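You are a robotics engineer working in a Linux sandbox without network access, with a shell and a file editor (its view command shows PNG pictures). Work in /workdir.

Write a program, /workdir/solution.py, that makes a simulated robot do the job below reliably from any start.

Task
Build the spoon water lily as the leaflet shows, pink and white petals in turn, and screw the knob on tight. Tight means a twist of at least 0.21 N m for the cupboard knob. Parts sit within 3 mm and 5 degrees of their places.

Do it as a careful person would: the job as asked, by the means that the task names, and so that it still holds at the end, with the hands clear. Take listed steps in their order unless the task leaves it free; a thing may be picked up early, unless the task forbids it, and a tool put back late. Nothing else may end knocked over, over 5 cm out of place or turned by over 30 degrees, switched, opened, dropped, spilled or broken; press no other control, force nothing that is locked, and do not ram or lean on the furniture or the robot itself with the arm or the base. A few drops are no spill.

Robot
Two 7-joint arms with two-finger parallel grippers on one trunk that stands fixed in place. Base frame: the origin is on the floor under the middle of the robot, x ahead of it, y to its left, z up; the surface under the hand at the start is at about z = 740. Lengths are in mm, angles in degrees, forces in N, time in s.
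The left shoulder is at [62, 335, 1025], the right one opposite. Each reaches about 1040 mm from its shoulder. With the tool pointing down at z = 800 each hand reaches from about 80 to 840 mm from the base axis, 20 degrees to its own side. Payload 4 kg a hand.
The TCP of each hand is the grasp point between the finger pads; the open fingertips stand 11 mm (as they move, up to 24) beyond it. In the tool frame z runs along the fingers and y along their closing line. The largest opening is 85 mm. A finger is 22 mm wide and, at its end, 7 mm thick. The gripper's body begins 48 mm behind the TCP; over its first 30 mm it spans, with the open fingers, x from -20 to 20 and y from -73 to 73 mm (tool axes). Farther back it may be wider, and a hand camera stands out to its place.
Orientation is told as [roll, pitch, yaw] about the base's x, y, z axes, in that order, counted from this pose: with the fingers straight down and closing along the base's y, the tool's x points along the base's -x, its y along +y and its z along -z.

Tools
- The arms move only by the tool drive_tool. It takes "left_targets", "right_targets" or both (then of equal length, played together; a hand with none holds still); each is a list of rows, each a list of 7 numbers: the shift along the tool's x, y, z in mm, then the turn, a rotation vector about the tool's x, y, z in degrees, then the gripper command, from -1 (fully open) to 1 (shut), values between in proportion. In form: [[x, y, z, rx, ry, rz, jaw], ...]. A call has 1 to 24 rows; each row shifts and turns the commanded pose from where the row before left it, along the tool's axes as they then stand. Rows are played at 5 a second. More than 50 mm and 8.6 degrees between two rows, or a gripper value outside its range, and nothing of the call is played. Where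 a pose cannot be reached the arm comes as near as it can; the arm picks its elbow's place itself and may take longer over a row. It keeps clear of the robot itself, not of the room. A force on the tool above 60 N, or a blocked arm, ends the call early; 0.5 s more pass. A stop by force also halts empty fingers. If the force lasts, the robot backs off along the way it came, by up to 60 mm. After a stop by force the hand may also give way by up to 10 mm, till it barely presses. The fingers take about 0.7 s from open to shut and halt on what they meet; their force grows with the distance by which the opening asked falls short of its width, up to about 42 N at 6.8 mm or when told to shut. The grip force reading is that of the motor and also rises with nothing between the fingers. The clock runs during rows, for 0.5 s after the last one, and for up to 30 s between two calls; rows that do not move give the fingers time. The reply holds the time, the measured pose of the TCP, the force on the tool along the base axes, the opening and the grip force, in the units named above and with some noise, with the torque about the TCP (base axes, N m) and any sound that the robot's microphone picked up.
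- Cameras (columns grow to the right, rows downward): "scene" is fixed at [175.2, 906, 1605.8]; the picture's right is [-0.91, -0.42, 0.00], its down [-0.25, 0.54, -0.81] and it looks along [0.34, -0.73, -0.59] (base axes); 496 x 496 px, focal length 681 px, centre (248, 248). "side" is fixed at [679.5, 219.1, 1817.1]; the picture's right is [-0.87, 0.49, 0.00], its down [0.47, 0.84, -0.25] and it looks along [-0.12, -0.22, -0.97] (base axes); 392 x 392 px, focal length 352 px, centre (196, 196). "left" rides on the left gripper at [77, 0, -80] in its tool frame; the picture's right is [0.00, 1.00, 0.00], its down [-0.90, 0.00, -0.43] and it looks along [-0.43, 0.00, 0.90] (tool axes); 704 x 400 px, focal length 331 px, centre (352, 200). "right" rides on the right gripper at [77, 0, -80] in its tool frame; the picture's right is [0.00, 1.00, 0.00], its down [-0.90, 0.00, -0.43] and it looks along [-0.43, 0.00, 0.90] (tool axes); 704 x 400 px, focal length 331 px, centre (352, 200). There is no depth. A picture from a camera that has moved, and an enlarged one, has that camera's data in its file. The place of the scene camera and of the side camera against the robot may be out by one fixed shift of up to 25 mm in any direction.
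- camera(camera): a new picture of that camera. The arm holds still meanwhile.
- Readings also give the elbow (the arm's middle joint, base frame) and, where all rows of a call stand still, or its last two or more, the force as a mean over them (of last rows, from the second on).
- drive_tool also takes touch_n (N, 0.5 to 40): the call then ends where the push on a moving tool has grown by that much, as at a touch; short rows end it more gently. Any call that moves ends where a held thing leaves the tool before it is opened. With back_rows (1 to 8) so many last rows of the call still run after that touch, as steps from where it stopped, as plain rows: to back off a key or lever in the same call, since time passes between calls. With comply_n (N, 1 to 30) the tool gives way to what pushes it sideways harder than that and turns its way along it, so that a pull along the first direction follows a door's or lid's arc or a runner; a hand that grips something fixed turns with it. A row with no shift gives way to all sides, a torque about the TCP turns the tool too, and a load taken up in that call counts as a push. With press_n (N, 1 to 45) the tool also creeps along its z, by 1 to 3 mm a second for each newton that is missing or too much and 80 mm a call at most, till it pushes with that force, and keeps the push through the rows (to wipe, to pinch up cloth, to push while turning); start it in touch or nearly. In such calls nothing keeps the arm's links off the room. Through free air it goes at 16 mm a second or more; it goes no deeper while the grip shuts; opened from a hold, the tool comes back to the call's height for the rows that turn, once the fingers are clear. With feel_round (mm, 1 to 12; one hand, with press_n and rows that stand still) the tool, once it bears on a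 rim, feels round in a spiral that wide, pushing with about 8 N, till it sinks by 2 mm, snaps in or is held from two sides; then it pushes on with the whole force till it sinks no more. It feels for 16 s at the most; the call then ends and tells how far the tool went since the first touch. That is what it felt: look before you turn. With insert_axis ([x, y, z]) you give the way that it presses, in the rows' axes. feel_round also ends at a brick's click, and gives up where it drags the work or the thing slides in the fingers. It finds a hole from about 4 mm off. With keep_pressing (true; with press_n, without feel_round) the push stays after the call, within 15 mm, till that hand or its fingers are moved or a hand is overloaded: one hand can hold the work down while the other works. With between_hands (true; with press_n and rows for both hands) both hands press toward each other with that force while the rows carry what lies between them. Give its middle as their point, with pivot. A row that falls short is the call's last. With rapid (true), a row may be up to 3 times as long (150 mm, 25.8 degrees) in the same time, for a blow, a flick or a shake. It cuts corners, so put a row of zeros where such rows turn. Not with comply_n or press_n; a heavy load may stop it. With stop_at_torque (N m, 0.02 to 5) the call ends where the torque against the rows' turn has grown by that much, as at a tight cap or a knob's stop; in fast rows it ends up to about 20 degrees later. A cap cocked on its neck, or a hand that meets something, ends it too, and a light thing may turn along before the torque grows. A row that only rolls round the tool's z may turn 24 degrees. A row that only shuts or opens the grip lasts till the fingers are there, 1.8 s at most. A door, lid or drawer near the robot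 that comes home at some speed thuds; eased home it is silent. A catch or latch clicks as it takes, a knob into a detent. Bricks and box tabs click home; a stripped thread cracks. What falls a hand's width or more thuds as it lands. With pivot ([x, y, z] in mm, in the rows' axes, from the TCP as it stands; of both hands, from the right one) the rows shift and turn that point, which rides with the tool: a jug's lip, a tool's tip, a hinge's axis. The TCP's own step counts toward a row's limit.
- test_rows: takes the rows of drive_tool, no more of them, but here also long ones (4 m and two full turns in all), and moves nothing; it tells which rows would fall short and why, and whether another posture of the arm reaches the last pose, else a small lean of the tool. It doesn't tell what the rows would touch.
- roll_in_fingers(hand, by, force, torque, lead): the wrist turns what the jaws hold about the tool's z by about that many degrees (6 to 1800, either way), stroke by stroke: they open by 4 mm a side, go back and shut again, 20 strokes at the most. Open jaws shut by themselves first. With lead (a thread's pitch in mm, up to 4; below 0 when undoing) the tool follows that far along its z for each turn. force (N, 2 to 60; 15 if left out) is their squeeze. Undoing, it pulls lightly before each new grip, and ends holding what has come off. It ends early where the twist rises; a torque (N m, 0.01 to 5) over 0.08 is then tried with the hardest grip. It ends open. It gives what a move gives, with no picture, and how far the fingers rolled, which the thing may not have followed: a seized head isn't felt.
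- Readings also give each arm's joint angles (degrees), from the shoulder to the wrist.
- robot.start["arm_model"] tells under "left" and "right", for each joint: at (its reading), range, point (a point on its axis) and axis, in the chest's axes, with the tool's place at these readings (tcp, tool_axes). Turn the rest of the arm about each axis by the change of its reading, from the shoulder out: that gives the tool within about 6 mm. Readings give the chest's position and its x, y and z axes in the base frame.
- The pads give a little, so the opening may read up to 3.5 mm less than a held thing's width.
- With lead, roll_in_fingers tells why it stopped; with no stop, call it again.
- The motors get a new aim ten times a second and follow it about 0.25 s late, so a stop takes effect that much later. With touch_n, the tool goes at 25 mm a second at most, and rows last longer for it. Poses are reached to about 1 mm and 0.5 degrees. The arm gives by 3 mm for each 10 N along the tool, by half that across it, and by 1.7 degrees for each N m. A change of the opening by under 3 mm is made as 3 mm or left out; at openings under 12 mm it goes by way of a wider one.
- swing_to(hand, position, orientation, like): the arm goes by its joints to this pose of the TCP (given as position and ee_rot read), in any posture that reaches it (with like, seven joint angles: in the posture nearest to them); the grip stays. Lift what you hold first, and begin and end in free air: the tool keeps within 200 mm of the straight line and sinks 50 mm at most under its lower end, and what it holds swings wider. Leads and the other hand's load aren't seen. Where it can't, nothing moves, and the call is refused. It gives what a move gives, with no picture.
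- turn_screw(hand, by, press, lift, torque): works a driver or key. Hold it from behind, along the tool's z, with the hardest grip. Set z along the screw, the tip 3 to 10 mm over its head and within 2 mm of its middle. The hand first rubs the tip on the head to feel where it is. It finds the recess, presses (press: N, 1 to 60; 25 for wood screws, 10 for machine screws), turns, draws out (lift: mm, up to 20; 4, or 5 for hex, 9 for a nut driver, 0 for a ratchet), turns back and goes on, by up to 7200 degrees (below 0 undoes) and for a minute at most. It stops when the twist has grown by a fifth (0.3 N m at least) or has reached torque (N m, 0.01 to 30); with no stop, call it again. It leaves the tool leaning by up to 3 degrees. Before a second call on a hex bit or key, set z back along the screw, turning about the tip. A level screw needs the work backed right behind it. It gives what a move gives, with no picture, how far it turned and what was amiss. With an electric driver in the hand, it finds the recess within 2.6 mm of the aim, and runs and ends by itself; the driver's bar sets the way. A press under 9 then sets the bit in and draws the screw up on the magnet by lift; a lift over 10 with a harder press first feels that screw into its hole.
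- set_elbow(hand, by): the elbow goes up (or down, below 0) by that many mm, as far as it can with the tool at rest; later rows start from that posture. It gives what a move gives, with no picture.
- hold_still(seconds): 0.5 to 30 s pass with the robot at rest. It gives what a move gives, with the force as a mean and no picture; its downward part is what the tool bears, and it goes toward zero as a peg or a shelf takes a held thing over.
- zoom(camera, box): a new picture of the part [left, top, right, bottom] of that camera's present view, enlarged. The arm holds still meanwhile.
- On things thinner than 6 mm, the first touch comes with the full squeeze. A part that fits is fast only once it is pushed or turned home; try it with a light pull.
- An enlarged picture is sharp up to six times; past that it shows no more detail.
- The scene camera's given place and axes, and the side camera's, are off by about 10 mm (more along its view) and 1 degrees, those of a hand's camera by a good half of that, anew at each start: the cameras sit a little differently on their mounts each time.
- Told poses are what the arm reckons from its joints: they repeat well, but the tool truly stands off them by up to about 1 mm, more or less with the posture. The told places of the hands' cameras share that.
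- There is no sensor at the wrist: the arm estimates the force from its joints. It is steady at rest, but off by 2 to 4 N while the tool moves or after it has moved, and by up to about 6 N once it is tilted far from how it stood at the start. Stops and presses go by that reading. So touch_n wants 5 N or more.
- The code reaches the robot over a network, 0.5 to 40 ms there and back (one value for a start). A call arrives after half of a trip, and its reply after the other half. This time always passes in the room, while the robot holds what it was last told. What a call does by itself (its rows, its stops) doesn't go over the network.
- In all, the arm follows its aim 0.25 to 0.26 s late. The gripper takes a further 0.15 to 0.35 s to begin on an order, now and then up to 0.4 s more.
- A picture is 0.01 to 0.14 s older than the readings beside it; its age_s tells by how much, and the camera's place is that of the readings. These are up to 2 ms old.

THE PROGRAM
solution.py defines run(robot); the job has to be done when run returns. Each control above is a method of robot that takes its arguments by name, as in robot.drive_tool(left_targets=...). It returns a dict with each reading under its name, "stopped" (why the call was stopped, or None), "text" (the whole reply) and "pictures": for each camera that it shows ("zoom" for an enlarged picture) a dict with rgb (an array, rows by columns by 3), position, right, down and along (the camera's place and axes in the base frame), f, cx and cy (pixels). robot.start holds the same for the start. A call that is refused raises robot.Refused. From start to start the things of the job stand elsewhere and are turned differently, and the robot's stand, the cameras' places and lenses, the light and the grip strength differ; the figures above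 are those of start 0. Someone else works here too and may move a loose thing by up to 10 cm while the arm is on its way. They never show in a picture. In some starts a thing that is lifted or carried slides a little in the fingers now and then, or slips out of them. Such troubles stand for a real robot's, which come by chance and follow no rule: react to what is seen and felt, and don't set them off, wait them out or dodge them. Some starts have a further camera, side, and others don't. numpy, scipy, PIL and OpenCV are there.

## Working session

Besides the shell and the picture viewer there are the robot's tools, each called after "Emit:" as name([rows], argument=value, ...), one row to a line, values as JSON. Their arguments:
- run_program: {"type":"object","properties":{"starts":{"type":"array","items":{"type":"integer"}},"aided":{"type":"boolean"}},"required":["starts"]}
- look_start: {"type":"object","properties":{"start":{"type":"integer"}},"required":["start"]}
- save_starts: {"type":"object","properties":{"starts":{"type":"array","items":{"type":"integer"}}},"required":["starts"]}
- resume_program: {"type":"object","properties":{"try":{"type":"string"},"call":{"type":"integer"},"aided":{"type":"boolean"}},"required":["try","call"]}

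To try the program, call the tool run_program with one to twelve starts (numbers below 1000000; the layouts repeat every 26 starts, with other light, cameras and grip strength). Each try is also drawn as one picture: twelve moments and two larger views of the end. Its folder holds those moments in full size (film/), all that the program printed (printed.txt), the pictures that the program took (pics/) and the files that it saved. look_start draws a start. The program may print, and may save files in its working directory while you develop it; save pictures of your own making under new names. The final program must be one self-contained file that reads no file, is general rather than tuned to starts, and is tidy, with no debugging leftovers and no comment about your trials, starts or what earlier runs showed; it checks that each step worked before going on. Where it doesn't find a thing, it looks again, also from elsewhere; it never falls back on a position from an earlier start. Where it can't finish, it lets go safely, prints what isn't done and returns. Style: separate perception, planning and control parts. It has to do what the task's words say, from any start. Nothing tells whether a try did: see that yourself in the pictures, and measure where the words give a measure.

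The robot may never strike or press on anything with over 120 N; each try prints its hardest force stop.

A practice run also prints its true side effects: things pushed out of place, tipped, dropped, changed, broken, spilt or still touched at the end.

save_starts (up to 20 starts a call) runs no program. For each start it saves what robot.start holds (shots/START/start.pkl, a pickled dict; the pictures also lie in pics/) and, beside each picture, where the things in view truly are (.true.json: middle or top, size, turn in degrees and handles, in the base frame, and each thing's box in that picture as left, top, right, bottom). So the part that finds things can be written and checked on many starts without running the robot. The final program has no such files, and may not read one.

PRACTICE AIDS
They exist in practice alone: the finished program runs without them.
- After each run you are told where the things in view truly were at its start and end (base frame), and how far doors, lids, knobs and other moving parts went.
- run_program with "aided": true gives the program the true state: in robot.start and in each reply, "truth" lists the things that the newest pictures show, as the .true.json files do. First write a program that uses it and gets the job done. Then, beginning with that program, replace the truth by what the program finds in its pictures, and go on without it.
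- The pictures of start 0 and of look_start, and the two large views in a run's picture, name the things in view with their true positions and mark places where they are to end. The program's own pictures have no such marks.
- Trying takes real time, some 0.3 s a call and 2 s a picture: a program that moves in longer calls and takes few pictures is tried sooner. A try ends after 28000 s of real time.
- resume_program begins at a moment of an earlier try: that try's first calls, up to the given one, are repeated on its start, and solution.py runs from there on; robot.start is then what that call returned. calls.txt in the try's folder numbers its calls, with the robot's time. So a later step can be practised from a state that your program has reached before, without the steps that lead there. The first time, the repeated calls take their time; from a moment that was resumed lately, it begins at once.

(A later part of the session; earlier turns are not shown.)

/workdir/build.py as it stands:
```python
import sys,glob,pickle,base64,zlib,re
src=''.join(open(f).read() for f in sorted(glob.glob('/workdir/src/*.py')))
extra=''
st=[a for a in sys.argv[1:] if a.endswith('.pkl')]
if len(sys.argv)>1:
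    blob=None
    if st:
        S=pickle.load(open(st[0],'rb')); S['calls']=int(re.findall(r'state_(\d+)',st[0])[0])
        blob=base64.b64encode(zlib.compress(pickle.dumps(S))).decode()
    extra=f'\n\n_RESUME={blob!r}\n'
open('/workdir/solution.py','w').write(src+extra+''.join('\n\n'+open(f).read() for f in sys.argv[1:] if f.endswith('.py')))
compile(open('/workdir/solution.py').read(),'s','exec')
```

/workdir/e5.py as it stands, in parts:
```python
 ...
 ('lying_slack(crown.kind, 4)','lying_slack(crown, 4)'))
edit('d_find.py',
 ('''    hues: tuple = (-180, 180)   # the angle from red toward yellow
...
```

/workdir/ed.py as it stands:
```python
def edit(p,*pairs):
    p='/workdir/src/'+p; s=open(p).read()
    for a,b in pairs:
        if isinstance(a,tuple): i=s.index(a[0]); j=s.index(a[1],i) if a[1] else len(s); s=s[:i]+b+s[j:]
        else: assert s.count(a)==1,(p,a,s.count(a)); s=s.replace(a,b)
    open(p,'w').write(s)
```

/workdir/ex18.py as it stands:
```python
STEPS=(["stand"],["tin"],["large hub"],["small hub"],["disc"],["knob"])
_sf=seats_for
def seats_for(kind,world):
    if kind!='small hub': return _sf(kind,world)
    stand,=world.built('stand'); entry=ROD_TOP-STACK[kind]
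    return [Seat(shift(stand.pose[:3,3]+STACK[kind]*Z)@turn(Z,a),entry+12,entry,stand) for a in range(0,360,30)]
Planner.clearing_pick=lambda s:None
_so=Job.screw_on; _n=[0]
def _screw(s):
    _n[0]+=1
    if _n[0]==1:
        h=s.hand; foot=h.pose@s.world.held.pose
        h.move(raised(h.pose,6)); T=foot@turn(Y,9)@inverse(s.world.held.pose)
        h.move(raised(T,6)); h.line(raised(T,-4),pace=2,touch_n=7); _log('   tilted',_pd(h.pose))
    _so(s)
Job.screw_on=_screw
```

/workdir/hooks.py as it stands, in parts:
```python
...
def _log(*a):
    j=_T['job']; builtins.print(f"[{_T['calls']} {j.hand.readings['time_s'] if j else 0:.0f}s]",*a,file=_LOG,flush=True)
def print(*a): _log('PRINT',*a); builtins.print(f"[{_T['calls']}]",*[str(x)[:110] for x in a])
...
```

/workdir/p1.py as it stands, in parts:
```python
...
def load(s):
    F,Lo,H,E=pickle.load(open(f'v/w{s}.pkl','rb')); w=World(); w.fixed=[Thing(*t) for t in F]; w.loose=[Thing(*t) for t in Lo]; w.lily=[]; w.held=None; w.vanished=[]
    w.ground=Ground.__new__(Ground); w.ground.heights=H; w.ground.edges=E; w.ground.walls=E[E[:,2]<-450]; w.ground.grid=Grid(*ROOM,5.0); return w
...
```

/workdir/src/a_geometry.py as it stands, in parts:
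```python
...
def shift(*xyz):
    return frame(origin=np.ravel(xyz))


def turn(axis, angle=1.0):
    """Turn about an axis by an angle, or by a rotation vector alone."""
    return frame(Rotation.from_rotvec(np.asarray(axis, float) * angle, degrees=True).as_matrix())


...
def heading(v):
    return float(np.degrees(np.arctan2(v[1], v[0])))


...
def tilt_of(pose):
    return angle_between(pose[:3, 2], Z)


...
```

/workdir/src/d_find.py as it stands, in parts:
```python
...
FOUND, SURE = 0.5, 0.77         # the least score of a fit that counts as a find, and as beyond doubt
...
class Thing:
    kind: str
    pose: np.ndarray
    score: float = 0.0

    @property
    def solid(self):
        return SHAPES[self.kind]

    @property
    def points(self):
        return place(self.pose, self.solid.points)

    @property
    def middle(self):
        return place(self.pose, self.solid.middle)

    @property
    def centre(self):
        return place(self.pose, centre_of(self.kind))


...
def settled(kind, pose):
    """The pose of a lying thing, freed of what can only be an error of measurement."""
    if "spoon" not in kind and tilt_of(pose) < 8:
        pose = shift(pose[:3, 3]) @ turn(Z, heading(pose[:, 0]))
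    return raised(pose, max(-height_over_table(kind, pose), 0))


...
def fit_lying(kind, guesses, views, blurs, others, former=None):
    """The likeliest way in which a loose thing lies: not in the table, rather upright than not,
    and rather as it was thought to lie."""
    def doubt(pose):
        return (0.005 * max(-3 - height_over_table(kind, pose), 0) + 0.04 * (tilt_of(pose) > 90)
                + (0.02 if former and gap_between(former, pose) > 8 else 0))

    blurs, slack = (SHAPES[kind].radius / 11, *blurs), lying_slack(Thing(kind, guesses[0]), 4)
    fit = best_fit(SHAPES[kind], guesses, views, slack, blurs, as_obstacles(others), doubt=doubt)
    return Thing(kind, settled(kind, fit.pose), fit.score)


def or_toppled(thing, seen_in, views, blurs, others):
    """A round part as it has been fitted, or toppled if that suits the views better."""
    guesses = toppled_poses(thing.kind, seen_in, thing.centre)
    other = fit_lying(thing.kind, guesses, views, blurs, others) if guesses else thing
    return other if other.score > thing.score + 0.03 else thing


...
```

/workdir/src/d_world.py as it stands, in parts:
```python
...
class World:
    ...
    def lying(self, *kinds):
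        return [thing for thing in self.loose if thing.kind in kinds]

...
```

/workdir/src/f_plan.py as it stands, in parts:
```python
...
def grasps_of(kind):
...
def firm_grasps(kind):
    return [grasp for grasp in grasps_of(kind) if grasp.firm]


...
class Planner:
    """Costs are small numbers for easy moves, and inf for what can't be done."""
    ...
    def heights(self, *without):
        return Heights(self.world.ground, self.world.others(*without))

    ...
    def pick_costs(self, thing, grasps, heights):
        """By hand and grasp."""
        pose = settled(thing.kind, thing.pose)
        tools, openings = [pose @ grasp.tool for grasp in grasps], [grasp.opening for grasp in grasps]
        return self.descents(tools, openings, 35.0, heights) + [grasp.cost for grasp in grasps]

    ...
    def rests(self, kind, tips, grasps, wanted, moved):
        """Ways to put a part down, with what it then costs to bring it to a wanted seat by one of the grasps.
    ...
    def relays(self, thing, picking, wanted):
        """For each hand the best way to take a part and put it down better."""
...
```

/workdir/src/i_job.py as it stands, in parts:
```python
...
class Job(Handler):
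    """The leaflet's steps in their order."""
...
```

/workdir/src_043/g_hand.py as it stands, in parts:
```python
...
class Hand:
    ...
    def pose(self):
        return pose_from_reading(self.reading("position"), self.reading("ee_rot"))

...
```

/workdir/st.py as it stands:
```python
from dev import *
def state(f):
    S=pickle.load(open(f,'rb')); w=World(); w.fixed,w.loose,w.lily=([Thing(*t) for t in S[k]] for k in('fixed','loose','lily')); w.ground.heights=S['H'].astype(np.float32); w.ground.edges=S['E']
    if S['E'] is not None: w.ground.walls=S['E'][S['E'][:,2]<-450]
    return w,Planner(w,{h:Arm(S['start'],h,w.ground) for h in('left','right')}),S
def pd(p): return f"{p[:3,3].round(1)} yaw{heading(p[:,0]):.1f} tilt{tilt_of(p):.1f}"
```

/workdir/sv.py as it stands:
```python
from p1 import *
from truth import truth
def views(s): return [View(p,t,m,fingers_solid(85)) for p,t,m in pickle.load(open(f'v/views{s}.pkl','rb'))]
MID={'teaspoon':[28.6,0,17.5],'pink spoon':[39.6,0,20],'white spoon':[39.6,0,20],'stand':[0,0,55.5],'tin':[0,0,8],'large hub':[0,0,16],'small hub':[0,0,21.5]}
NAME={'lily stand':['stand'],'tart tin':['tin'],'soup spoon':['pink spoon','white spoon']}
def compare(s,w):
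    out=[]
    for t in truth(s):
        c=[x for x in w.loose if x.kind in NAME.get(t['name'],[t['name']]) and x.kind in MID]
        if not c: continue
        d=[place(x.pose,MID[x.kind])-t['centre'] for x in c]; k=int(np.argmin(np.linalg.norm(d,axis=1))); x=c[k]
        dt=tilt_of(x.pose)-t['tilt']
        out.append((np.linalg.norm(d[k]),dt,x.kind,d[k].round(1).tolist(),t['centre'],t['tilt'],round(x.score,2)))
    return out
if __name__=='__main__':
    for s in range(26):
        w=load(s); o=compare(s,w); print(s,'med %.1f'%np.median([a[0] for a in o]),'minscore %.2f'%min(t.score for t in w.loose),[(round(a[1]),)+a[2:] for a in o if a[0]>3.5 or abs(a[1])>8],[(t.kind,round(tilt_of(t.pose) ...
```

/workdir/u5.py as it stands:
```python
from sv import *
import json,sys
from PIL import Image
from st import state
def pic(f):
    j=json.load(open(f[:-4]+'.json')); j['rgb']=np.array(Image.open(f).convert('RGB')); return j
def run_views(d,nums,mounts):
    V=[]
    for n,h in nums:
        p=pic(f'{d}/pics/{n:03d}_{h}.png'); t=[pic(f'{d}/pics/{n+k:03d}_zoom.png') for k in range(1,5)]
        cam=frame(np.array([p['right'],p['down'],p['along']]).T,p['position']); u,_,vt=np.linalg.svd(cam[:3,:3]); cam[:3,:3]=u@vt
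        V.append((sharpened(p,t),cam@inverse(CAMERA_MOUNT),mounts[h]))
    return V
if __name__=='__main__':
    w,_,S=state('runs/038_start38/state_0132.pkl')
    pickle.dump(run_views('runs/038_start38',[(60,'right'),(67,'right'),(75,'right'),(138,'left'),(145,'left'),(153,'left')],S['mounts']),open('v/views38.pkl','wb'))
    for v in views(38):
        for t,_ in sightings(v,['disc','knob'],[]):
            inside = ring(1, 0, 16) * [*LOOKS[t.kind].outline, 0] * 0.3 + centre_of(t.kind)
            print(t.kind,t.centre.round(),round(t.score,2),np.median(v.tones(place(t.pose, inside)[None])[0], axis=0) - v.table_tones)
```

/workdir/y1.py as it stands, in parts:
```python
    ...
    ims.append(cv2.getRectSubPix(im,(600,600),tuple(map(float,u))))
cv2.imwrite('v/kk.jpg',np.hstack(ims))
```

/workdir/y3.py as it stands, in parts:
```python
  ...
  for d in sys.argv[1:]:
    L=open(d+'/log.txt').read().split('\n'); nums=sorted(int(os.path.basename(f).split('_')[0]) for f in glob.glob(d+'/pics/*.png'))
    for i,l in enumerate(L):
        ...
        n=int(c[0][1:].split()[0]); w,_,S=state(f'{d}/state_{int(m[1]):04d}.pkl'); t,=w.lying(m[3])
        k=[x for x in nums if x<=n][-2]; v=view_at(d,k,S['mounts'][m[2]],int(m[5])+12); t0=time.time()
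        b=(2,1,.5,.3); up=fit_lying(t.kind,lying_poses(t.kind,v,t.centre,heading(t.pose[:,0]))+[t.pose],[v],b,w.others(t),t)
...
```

```bash
cd /workdir && python - <<'E'
s=open('y3.py').read()
s=s.replace("k=[x for x in nums if x<=n][-2];","""k=None
        for x in nums:
            f=glob.glob(f'{d}/pics/{x:03d}_zoom.json')
            if not f or x<n*0.9 or x<200: continue
            j=json.load(open(f[0])); r=t.middle-j['position']; z=r@j['along']
            if 100<z<215 and abs(r@j['right']/z*j['f']+j['cx']-352)<120 and abs(r@j['down']/z*j['f']+j['cy']-200)<90 and abs(j['f']/z)>1.5 and j['f']!=0 and not os.path.exists(f'{d}/pics/{x-1:03d}_zoom.json'): k=x; break
        if k is None: continue
       """)
open('y3.py','w').write(s)
E
export OMP_NUM_THREADS=1 OPENBLAS_NUM_THREADS=1
(python y3.py runs/043_start{57,58,60,61,63} runs/034_start{29,31,32} > v/a.txt 2>&1 &); python y3.py runs/043_start{65,66,68,69,73} runs/034_start{34,35,36,37,39} > v/b.txt 2>&1; sleep 10; cat v/a.txt v/b.txt | sort -k3,4 | awk '{printf "%s | ", $0; if (NR%2==0) print ""}'
```

```text
31 1443 disc up 0.71 toppled 0.78 tilt 174 h 0.0 0.2s <<<< | 32 1309 disc up 0.81 toppled 0.72 tilt 178 h 0.0 0.2s  | 
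34 1254 disc up 0.78 toppled 0.70 tilt 171 h 0.0 0.2s  | 35 1239 disc up 0.82 toppled 0.83 tilt 180 h 0.0 0.2s <<<< | 
36 1347 disc up 0.82 toppled 0.71 tilt 172 h 0.0 0.2s  | 39 1308 disc up 0.82 toppled 0.53 tilt 172 h 0.0 0.2s  | 
57 1286 disc up 0.23 toppled 0.17 tilt 179 h 2.3 0.1s  | 57 1411 disc up 0.80 toppled 0.82 tilt 176 h 0.0 0.2s <<<< | 
58 1097 disc up 0.83 toppled 0.79 tilt 179 h 0.0 0.2s  | 61 1251 disc up 0.83 toppled 0.81 tilt 180 h 0.0 0.2s <<<< | 
63 1355 disc up 0.83 toppled 0.60 tilt 170 h 0.0 0.2s  | 65 1581 disc up 0.81 toppled 0.57 tilt 172 h 0.0 0.1s  | 
66 1357 disc up 0.77 toppled 0.79 tilt 175 h 0.0 0.1s <<<< | 68 1069 disc up 0.81 toppled 0.82 tilt 179 h 0.0 0.1s <<<< | 
73 1345 disc up 0.81 toppled 0.70 tilt 173 h 0.0 0.2s  | 31 1483 knob up 0.75 toppled 0.62 tilt 57 h 0.8 0.7s  | 
31 395 knob up 0.65 toppled 0.51 tilt 83 h 0.0 0.8s  | 32 1353 knob up 0.75 toppled 0.49 tilt 53 h 0.0 0.8s  | 
34 1292 knob up 0.75 toppled 0.55 tilt 75 h 0.3 0.7s  | 35 1282 knob up 0.70 toppled 0.50 tilt 54 h 2.6 0.7s  | 
36 1256 knob up 0.16 toppled 0.21 tilt 58 h 0.3 0.7s <<<< | 36 1389 knob up 0.70 toppled 0.58 tilt 53 h 0.2 0.8s  | 
39 1349 knob up 0.71 toppled 0.55 tilt 53 h 0.0 0.8s  | 57 388 knob up 0.71 toppled 0.59 tilt 57 h 0.9 0.7s  | 
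58 1138 knob up 0.75 toppled 0.56 tilt 74 h 2.3 0.7s  | 61 1295 knob up 0.68 toppled 0.54 tilt 52 h 1.9 0.7s  | 
63 1272 knob up 0.06 toppled 0.20 tilt 81 h 1.0 0.7s <<<< | 63 1398 knob up 0.75 toppled 0.51 tilt 66 h 0.3 0.7s  | 
66 1409 knob up 0.71 toppled 0.48 tilt 58 h 2.4 0.7s  | 68 1026 knob up 0.22 toppled 0.22 tilt 57 h 3.4 0.7s <<<< | 
68 1116 knob up 0.73 toppled 0.61 tilt 83 h 0.0 0.7s  | 73 1386 knob up 0.75 toppled 0.58 tilt 59 h 1.8 0.7s  | 
31 201 large hub up 0.15 toppled 0.43 tilt 157 h 2.8 0.6s <<<< | 34 205 large hub up 0.23 toppled 0.56 tilt 173 h 15.7 0.6s <<<< | 
36 201 large hub up 0.80 toppled 0.80 tilt 180 h 0.0 0.6s <<<< | 37 319 large hub up 0.84 toppled 0.82 tilt 179 h 0.0 0.6s <<<< | 
57 209 large hub up 0.23 toppled 0.66 tilt 158 h 12.9 0.5s <<<< | 58 202 large hub up 0.82 toppled 0.78 tilt 178 h 0.0 0.6s  | 
58 241 large hub up 0.85 toppled 0.83 tilt 180 h 0.0 0.6s <<<< | 60 258 large hub up 0.82 toppled 0.83 tilt 179 h 0.0 0.7s <<<< | 
61 206 large hub up 0.82 toppled 0.81 tilt 179 h 0.0 0.6s <<<< | 63 297 large hub up 0.83 toppled 0.80 tilt 179 h 0.0 0.6s  | 
65 200 large hub up 0.81 toppled 0.79 tilt 180 h 0.0 0.5s <<<< | 66 207 large hub up 0.15 toppled 0.46 tilt 145 h 0.0 0.6s <<<< | 
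68 200 large hub up 0.82 toppled 0.81 tilt 180 h 0.0 0.6s <<<< | 69 212 large hub up 0.82 toppled 0.78 tilt 176 h 0.0 0.5s  | 
73 244 large hub up 0.84 toppled 0.82 tilt 179 h 0.0 0.6s <<<< | 31 1091 small hub up 0.84 toppled 0.74 tilt 139 h 0.0 0.6s  | 
32 649 small hub up 0.18 toppled 0.58 tilt 119 h 0.0 0.6s <<<< | 32 649 small hub up 0.83 toppled 0.71 tilt 134 h 0.0 0.6s  | 
34 862 small hub up 0.84 toppled 0.68 tilt 137 h 0.0 0.6s  | 35 807 small hub up 0.83 toppled 0.73 tilt 138 h 0.0 0.6s  | 
36 809 small hub up 0.83 toppled 0.75 tilt 137 h 0.0 0.7s  | 37 845 small hub up 0.84 toppled 0.62 tilt 138 h 0.0 0.6s  | 
39 848 small hub up 0.82 toppled 0.73 tilt 135 h 0.0 0.6s  | 57 1048 small hub up 0.80 toppled 0.62 tilt 138 h 0.0 0.6s  | 
58 707 small hub up 0.83 toppled 0.66 tilt 134 h 0.0 0.6s  | 60 1004 small hub up 0.84 toppled 0.62 tilt 133 h 0.0 0.6s  | 
60 966 small hub up 0.81 toppled 0.71 tilt 138 h 0.0 0.6s  | 61 818 small hub up 0.81 toppled 0.71 tilt 141 h 0.0 0.6s  | 
63 915 small hub up 0.84 toppled 0.50 tilt 132 h 0.0 0.6s  | 65 1079 small hub up 0.84 toppled 0.71 tilt 135 h 0.0 0.5s  | 
65 1079 small hub up 0.84 toppled 0.71 tilt 135 h 0.0 0.6s  | 66 819 small hub up 0.84 toppled 0.71 tilt 134 h 0.0 0.5s  | 
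68 698 small hub up 0.83 toppled 0.65 tilt 133 h 0.0 0.6s  | 73 861 small hub up 0.83 toppled 0.65 tilt 137 h 0.0 0.6s  | 
```

```bash
cd /workdir && tail -22 runs/043_start65/log.txt | cut -c1-200; cat > y4.py <<'E'
from u5 import *
import os
d='runs/043_start65'; out=[]
for f in sorted(glob.glob(d+'/pics/*.png'),key=lambda f:int(os.path.basename(f).split('_')[0])):
    n=int(os.path.basename(f).split('_')[0])
    if n<1600: continue
    im=cv2.imread(f); hsv=cv2.cvtColor(im,cv2.COLOR_BGR2HSV); m=(hsv[...,0]>20)&(hsv[...,0]<32)&(hsv[...,1]>190)
    if m.sum()>500: out.append((int(m.sum()),n,f))
print([(a,n) for a,n,f in out])
out=sorted(out,reverse=True)[:12]
ims=[cv2.putText(cv2.resize(cv2.imread(f),(528,300)),str(n),(5,20),0,.7,(0,0,255),2) for a,n,f in out]
while len(ims)%3: ims.append(ims[0]*0)
cv2.imwrite('v/kk.jpg',np.vstack([np.hstack(ims[i:i+3]) for i in range(0,len(ims),3)]))
E
python y4.py
```

```text
[5124 5119s]    look_over [ 990. -205.  752.] ['disc']  
[5140 5129s]    look_over [860. -75. 752.] ['disc']  
[5155 5139s]    look_over [ 730. -205.  752.] ['disc']  
[5170 5149s]    look_over [ 860. -335.  752.] ['disc']  
[5187 5164s]    look_over [532. 647. 740.] ['disc']  
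[5203 5175s]    look_over [622. 645. 740.] ['disc']  
[5210 5178s]    look_over [530. 730. 740.] ['disc']  
[5217 5181s]    look_over [622. 715. 740.] ['disc']  
[5233 5192s]    look_over [ 400. -450.  740.] ['disc']  
[5243 5203s]    look_over [ 720. -450.  740.] ['disc']  
[5258 5212s]    look_over [ 400. -150.  740.] ['disc']  
[5275 5227s]    look_over [ 720. -150.  740.] ['disc']  
[5291 5240s]    look_over [400. 150. 740.] ['disc']  
[5306 5250s]    look_over [720. 150. 740.] ['disc']  
[5323 5266s]    look_over [400. 450. 740.] ['disc']  
[5338 5278s]    look_over [720. 450. 740.] ['disc']  
[5384 5321s]    survey missing []  cpu4
[5384 5321s]    LOSE disc [ 858.9 -204.4  740.8] yaw-0.7 tilt0.0 opening 85.2
[5384 5321s] PRINT Trying again: the disc can't be taken as it seems to lie.
[5384 5321s]    at left [  42.   40.   -1.   54.   26.   96. -136.] [ 541.   65. 1047.] open 85.2
[5385 5327s] PRINT Stopped: a step keeps failing. Not built in: disc, knob.
[5387 5336s] END cpu 361
[(1983, 1600), (1310, 1601), (7051, 1603), (809, 1608), (2851, 1609), (675, 1617), (2947, 1618), (2455, 1628), (1379, 1635), (1160, 1636), (4834, 1637), (686, 1643), (2011, 1644), (1214, 1645), (1646, 1657), (6209, 1658), (600, 1660), (814, 1664), (4099, 1665), (626, 1672), (2928, 1675), (521, 1691), (610, 1714), (1349, 1739), (1981, 1804), (885, 1811), (685, 1857), (3365, 1860), (1628, 1865), (2592, 1898), (10968, 1899), (2242, 1907), (1175, 1917), (5445, 1920), (1929, 1931), (1080, 1935), (4788, 1937), (564, 1943), (2086, 1944), (950, 1945), (539, 1959), (525, 1960), (607, 1967), (819, 1973), (604, 1974), (3193, 1976), (552, 2014), (1428, 2039), (1870, 2105), (848, 2112), (675, 2158), (3462, 2161), (1509, 2166), (2621, 2199), (11228, 2200), (2284, 2208), (1218, 2215), (5548, 2218), (2083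, 2229), (1085, 2233), (4789, 2235), (569, 2242), (2140, 2243), (942, 2244), (505, 2258), (712, 2266), (869, 2272), (542, 2273), (3214, 2275), (527, 2290), (591, 2313), (1428, 2338), (1863, 2403), (874, 2410), (692, 2457), (3392, 2460), (1511, 2465), (2596, 2498), (11065, 2499), (2198, 2507), (1248, 2514), (5681, 2517), (1920, 2528), (1100, 2531), (4759, 2533), (529, 2539), (2115, 2540), (986, 2541), (653, 2563), (916, 2569), (595, 2570), (3165, 2572), (510, 2610), (1398, 2636), (1886, 2701), (830, 2708), (683, 2754), (3361, 2757), (1638, 2762), (2611, 2795), (11176, 2796), (2262, 2805), (1200, 2812), (5651, 2815), (2173, 2826), (1098, 2830), (4766, 2832), (583, 2838), (2064, 2839), (1011, 2840), (512, 2855), (770, 2862), (824, 2868), (3239, 2871), (562, 2909), (1417, 2934), (1842, 2999), (856, 3006), (664, 3053), (3307, 3056), (1615, 3061), (2603, 3094), (11202, 3095), (2247, 3103), (1247, 3110), (5766, 3113), (1863, 3124), (1095, 3127), (4695, 3129), (559, 3135), (2105, 3136), (930, 3137), (516, 3152), (682, 3159), (818, 3165), (3426, 3168), (509, 3183), (598, 3206), (1364, 3231), (1875, 3297), (860, 3304), (682, 3350), (3408, 3353), (1676, 3358), (2604, 3391), (10962, 3392), (2242, 3400), (1287, 3407), (5910, 3410), (2010, 3421), (1095, 3425), (4816, 3427), (565, 3433), (2101, 3434), (966, 3435), (517, 3449), (682, 3457), (903, 3463), (3195, 3466), (556, 3505), (1422, 3530), (1776, 3595), (867, 3602), (678, 3648), (3312, 3651), (1562, 3656), (2629, 3689), (11184, 3690), (2267, 3698), (1156, 3706), (5508, 3709), (1951, 3720), (1107, 3723), (4820, 3725), (590, 3731), (2080, 3732), (941, 3733), (548, 3747), (510, 3748), (669, 3755), (813, 3761), (3295, 3764), (598, 3802), (1425, 3827), (1852, 3891), (864, 3898), (642, 3944), (3280, 3947), (1649, 3952), (2594, 3986), (10921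, 3987), (2287, 3995), (1173, 4002), (5575, 4005), (2176, 4016), (1073, 4020), (4724, 4022), (534, 4028), (2064, 4029), (1063, 4030), (776, 4052), (882, 4058), (3375, 4061), (501, 4076), (579, 4099), (1370, 4124), (1935, 4189), (890, 4196), (727, 4242), (3492, 4245), (1460, 4251), (2672, 4284), (11090, 4285), (2285, 4293), (1242, 4300), (5706, 4303), (2149, 4314), (1140, 4317), (4871, 4319), (548, 4325), (2094, 4326), (983, 4327), (579, 4341), (663, 4349), (833, 4355), (3162, 4358), (516, 4373), (508, 4396), (1427, 4421), (1830, 4486), (852, 4493), (671, 4540), (3278, 4543), (1552, 4548), (2675, 4581), (11351, 4582), (2243, 4590), (1254, 4597), (5740, 4600), (1934, 4611), (1047, 4615), (4903, 4617), (557, 4623), (2075, 4624), (975, 4625), (688, 4647), (824, 4653), (3357, 4656), (560, 4671), (582, 4694), (1388, 4719), (1864, 4784), (846, 4791), (680, 4838), (3430, 4841), (1621, 4846), (2653, 4879), (11156, 4880), (2190, 4888), (1230, 4895), (5667, 4898), (2053, 4909), (1090, 4912), (4782, 4914), (531, 4920), (2096, 4921), (907, 4922), (669, 4944), (792, 4950), (539, 4951), (3195, 4953), (611, 4991), (1418, 5016), (1855, 5081), (901, 5088), (656, 5134), (3234, 5137), (1601, 5142), (2601, 5176), (11023, 5177), (2313, 5185), (1238, 5192), (5691, 5195), (510, 5202), (1960, 5206), (1072, 5210), (4752, 5212), (540, 5218), (2097, 5219), (974, 5220), (664, 5242), (804, 5248), (3114, 5251), (556, 5266), (539, 5289), (1440, 5314), (1913, 5379), (888, 5386), (659, 5432), (3299, 5435), (1530, 5440)]
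```

View /workdir/v/kk.jpg

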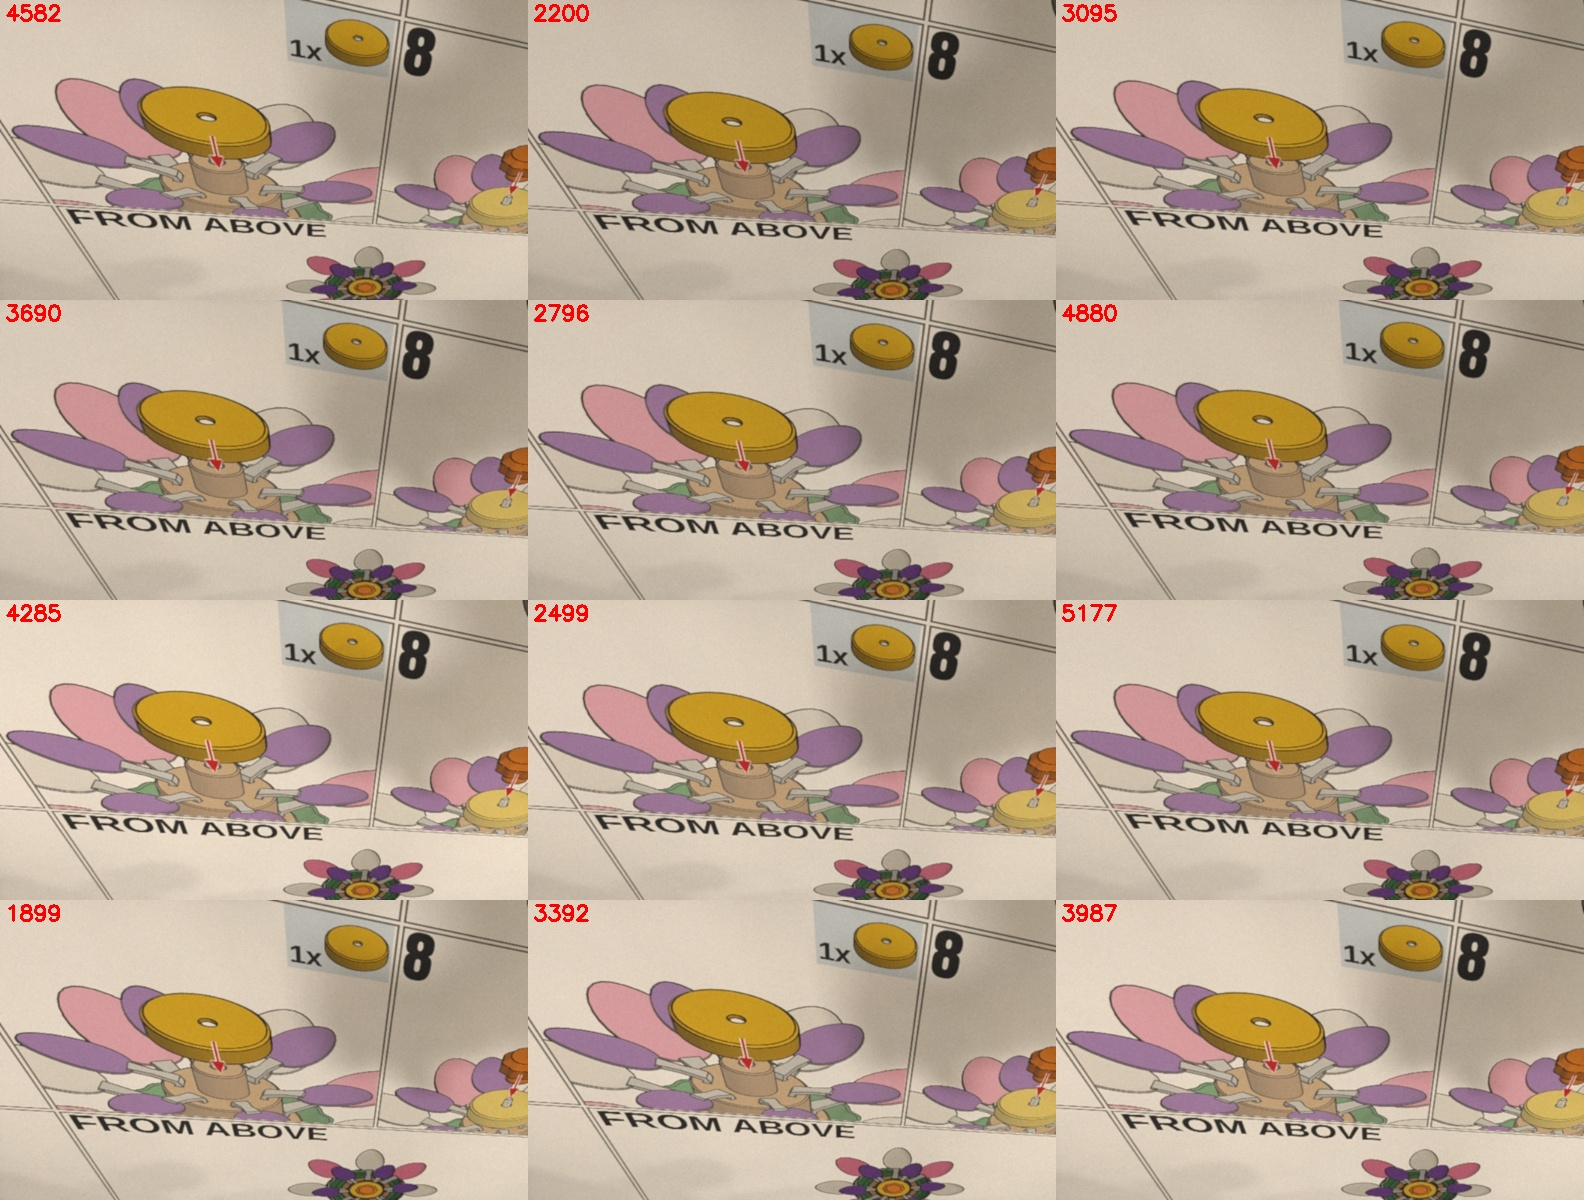

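```bash
cd /workdir && cat > e6.py <<'E'
from ed import edit
edit('d_find.py',
("""    score: float = 0.0

    @property
    def solid""","""    score: float = 0.0
    evidence: float = 0.0       # the score's excess, weighted by how much edge it rests on

    @property
    def solid"""),
("return Thing(kind, settled(kind, fit.pose), fit.score)","return Thing(kind, settled(kind, fit.pose), fit.score, (fit.score - FOUND) * fit.count)"),
("return other if other.score > thing.score + 0.03 else thing","return other if other.score > FOUND and other.evidence > 1.15 * thing.evidence else thing"),
("    if \"spoon\" not in kind and tilt_of(pose) < 8:\n        pose = shift(pose[:3, 3]) @ turn(Z, heading(pose[:, 0]))\n",
 "    if \"spoon\" not in kind and not 8 < tilt_of(pose) < 172:\n        pose = shift(pose[:3, 3]) @ turn(Z, heading(pose[:, 0])) @ turn(X, 180 * (tilt_of(pose) > 90))\n"))
E
PYTHONPATH=/workdir python e6.py
head -7 ex18.py > tb.py
cat > ex19.py <<'E'
_TOP={'large hub':(120,130),'small hub':(105,115),'disc':(115,128),'knob':(100,120)}
_mode=[None]
_rs=Planner.resting_seats
def _resting(s,kind,wanted,moved=None):
    if _mode[0]!=kind:
        yield from _rs(s,kind,wanted,moved); return
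    tips=[turn(Y,p)@turn(Z,a) for p in _TOP[kind] for a in range(0,360,45 if kind=='knob' else 30)]
    R=s.rests(kind,tips,firm_grasps(kind),[],moved)
    for r in R: r.cost=0.0
    yield R
Planner.resting_seats=_resting
_cp=Job.choose_pick; _done=set()
def _choose(s,kinds):
    k=kinds[0]; _mode[0]=None
    if k in _TOP and k not in _done:
        _done.add(k); _mode[0]=k; t,=s.world.lying(k); P=s.planner
        picks=P.relays(t,P.pick_costs(t,grasps_of(k),P.heights(t)),[])
        if picks: _log('TOPPLE',k); return min(picks,key=lambda p:p.cost)
        _mode[0]=None
    return _cp(s,kinds)
Job.choose_pick=_choose
E
python build.py hooks.py tb.py ex19.py
```

```text
(no output)
```

Emit:
run_program(starts=[3,11,20])

```text
start 3: the program ran to its end; ended at 1157 s after 644 calls; force stops 0; side effects: none; picture: runs/046_start3/film.png
truly, at the start (base frame, mm): lily stand middle [387.0, 89.0, 795.0], turned -146.0 degrees; tart tin middle [452.0, -273.0, 748.0], turned -110.0 degrees; large hub middle [481.0, -502.0, 756.0], turned 8.0 degrees; soup spoon middle [397.0, 357.0, 743.0], turned -73.0 degrees; soup spoon middle [715.0, 1.0, 743.0], turned 177.0 degrees; soup spoon middle [446.0, 227.0, 743.0], turned 5.0 degrees; soup spoon middle [774.0, 233.0, 743.0], turned 66.0 degrees; soup spoon middle [660.0, 295.0, 761.0], turned -101.0 degrees; soup spoon middle [682.0, 205.0, 767.0], turned 0.0 degrees; soup spoon middle [557.0, 247.0, 743.0], turned -81.0 degrees; soup spoon middle [653.0, -102.0, 743.0], turned -51.0 degrees; small hub middle [694.0, -457.0, 761.0], turned 68.0 degrees; teaspoon middle [565.0, -146.0, 742.0], turned -98.0 degrees; teaspoon middle [669.0, -365.0, 760.0], turned 131.0 degrees; teaspoon middle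 [290.0, -311.0, 742.0], turned -45.0 degrees; teaspoon middle [635.0, -443.0, 742.0], turned -171.0 degrees
truly, at the end (base frame, mm): lily stand middle [386.0, 90.0, 795.0], turned -147.0 degrees; tart tin middle [387.0, 90.0, 770.0], turned -110.0 degrees; large hub middle [387.0, 89.0, 780.0], turned -1.0 degrees; soup spoon middle [397.0, 357.0, 743.0], turned -73.0 degrees; soup spoon middle [715.0, 1.0, 743.0], turned 177.0 degrees; soup spoon middle [446.0, 227.0, 743.0], turned 5.0 degrees; soup spoon middle [774.0, 233.0, 743.0], turned 66.0 degrees; soup spoon middle [660.0, 295.0, 761.0], turned -101.0 degrees; soup spoon middle [682.0, 205.0, 767.0], turned 0.0 degrees; soup spoon middle [557.0, 247.0, 743.0], turned -81.0 degrees; soup spoon middle [653.0, -102.0, 743.0], turned -51.0 degrees; small hub middle [387.0, 90.0, 818.0], turned 119.0 degrees; teaspoon middle [565.0, -146.0, 742.0], turned -98.0 degrees; teaspoon middle [669.0, -365.0, 760.0], turned 131.0 degrees; teaspoon middle [290.0, -311.0, 742.0], turned -45.0 degrees; teaspoon middle [635.0, -443.0, 742.0], turned -171.0 degrees
[160] Trying again: there is less room round the large hub than it seemed.
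[564] Trying again: the knob lies otherwise than it seemed.
[642] The lily is built, and its knob is tightened with about 0.29 N m.

start 11: the program ran to its end; ended at 1768 s after 1073 calls; force stops 0; side effects: none; picture: runs/046_start11/film.png
truly, at the start (base frame, mm): lily stand middle [746.0, 124.0, 795.0], turned 2.0 degrees; tart tin middle [600.0, -129.0, 748.0], turned 9.0 degrees; large hub middle [416.0, -201.0, 756.0], turned 19.0 degrees; soup spoon middle [510.0, 283.0, 743.0], turned -90.0 degrees; soup spoon middle [648.0, 141.0, 743.0], turned -89.0 degrees; soup spoon middle [546.0, 50.0, 743.0], turned 123.0 degrees; soup spoon middle [522.0, 392.0, 743.0], turned 129.0 degrees; soup spoon middle [779.0, 574.0, 743.0], turned -131.0 degrees; soup spoon middle [530.0, 160.0, 743.0], turned 176.0 degrees; soup spoon middle [588.0, 480.0, 743.0], turned 56.0 degrees; soup spoon middle [732.0, 235.0, 767.0], turned 0.0 degrees; small hub middle [852.0, -400.0, 761.0], turned 164.0 degrees; teaspoon middle [639.0, -307.0, 742.0], turned -34.0 degrees; teaspoon middle [712.0, -178.0, 760.0], turned -42.0 degrees; teaspoon middle [513.0, -41.0, 742.0], turned 33.0 degrees; teaspoon middle [754.0, 34.0, 742.0], turned -123.0 degrees
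truly, at the end (base frame, mm): lily stand middle [726.0, 136.0, 795.0], turned -1.0 degrees; tart tin middle [726.0, 137.0, 770.0], turned -3.0 degrees; large hub middle [725.0, 137.0, 780.0], turned 87.0 degrees; soup spoon middle [510.0, 283.0, 743.0], turned -90.0 degrees; soup spoon middle [421.0, 30.0, 743.0], turned 1.0 degrees; soup spoon middle [546.0, 50.0, 743.0], turned 123.0 degrees; soup spoon middle [522.0, 392.0, 743.0], turned 129.0 degrees; soup spoon middle [779.0, 574.0, 743.0], turned -131.0 degrees; soup spoon middle [530.0, 160.0, 743.0], turned 176.0 degrees; soup spoon middle [588.0, 480.0, 743.0], turned 56.0 degrees; soup spoon middle [371.0, 141.0, 743.0], turned 0.0 degrees; small hub middle [726.0, 137.0, 818.0], turned 177.0 degrees; teaspoon middle [639.0, -307.0, 742.0], turned -34.0 degrees; teaspoon middle [712.0, -178.0, 760.0], turned -42.0 degrees; teaspoon middle [513.0, -41.0, 742.0], turned 33.0 degrees; teaspoon middle [754.0, 34.0, 742.0], turned -123.0 degrees
[360] Trying again: the large hub has slipped out.
[362] Trying again: a move was stopped: stopped in row 1 (left hand): the held thing left the tool; the commanded po
[754] Trying again: the disc does not go in.
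[1068] The lily is built, and its knob is tightened with about 0.28 N m.

start 20: the program ran to its end; ended at 1614 s after 940 calls; force stops 0; side effects: none; picture: runs/046_start20/film.png
truly, at the start (base frame, mm): lily stand middle [672.0, -33.0, 795.0], turned -114.0 degrees; tart tin middle [565.0, -278.0, 748.0], turned 94.0 degrees; large hub middle [361.0, -374.0, 756.0], turned -57.0 degrees; soup spoon middle [545.0, 417.0, 743.0], turned -28.0 degrees; soup spoon middle [567.0, 261.0, 743.0], turned 86.0 degrees; soup spoon middle [437.0, 279.0, 743.0], turned -149.0 degrees; soup spoon middle [502.0, 139.0, 743.0], turned -122.0 degrees; soup spoon middle [837.0, 316.0, 743.0], turned -156.0 degrees; soup spoon middle [675.0, 461.0, 743.0], turned -103.0 degrees; soup spoon middle [540.0, 2.0, 743.0], turned 161.0 degrees; soup spoon middle [794.0, 205.0, 743.0], turned 24.0 degrees; small hub middle [691.0, -492.0, 761.0], turned -66.0 degrees; teaspoon middle [749.0, 98.0, 742.0], turned 171.0 degrees; teaspoon middle [425.0, -220.0, 742.0], turned 102.0 degrees; teaspoon middle [842.0, -533.0, 742.0], turned 114.0 degrees; teaspoon middle [734.0, -216.0, 760.0], turned -161.0 degrees
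truly, at the end (base frame, mm): lily stand middle [668.0, -36.0, 795.0], turned 162.0 degrees; tart tin middle [669.0, -36.0, 770.0], turned -4.0 degrees; large hub middle [669.0, -36.0, 780.0], turned 40.0 degrees; soup spoon middle [545.0, 417.0, 743.0], turned -28.0 degrees; soup spoon middle [567.0, 261.0, 743.0], turned 86.0 degrees; soup spoon middle [437.0, 279.0, 743.0], turned -149.0 degrees; soup spoon middle [502.0, 139.0, 743.0], turned -122.0 degrees; soup spoon middle [837.0, 316.0, 743.0], turned -156.0 degrees; soup spoon middle [675.0, 461.0, 743.0], turned -103.0 degrees; soup spoon middle [540.0, 2.0, 743.0], turned 161.0 degrees; soup spoon middle [794.0, 205.0, 743.0], turned 24.0 degrees; small hub middle [669.0, -36.0, 818.0], turned 25.0 degrees; teaspoon middle [749.0, 98.0, 742.0], turned 171.0 degrees; teaspoon middle [425.0, -220.0, 742.0], turned 102.0 degrees; teaspoon middle [842.0, -533.0, 742.0], turned 114.0 degrees; teaspoon middle [734.0, -216.0, 760.0], turned -161.0 degrees
[266] Trying again: the large hub is no longer where it was.
[582] Trying again: the disc lies otherwise than it seemed.
[937] The lily is built, and its knob is tightened with about 0.30 N m.
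```

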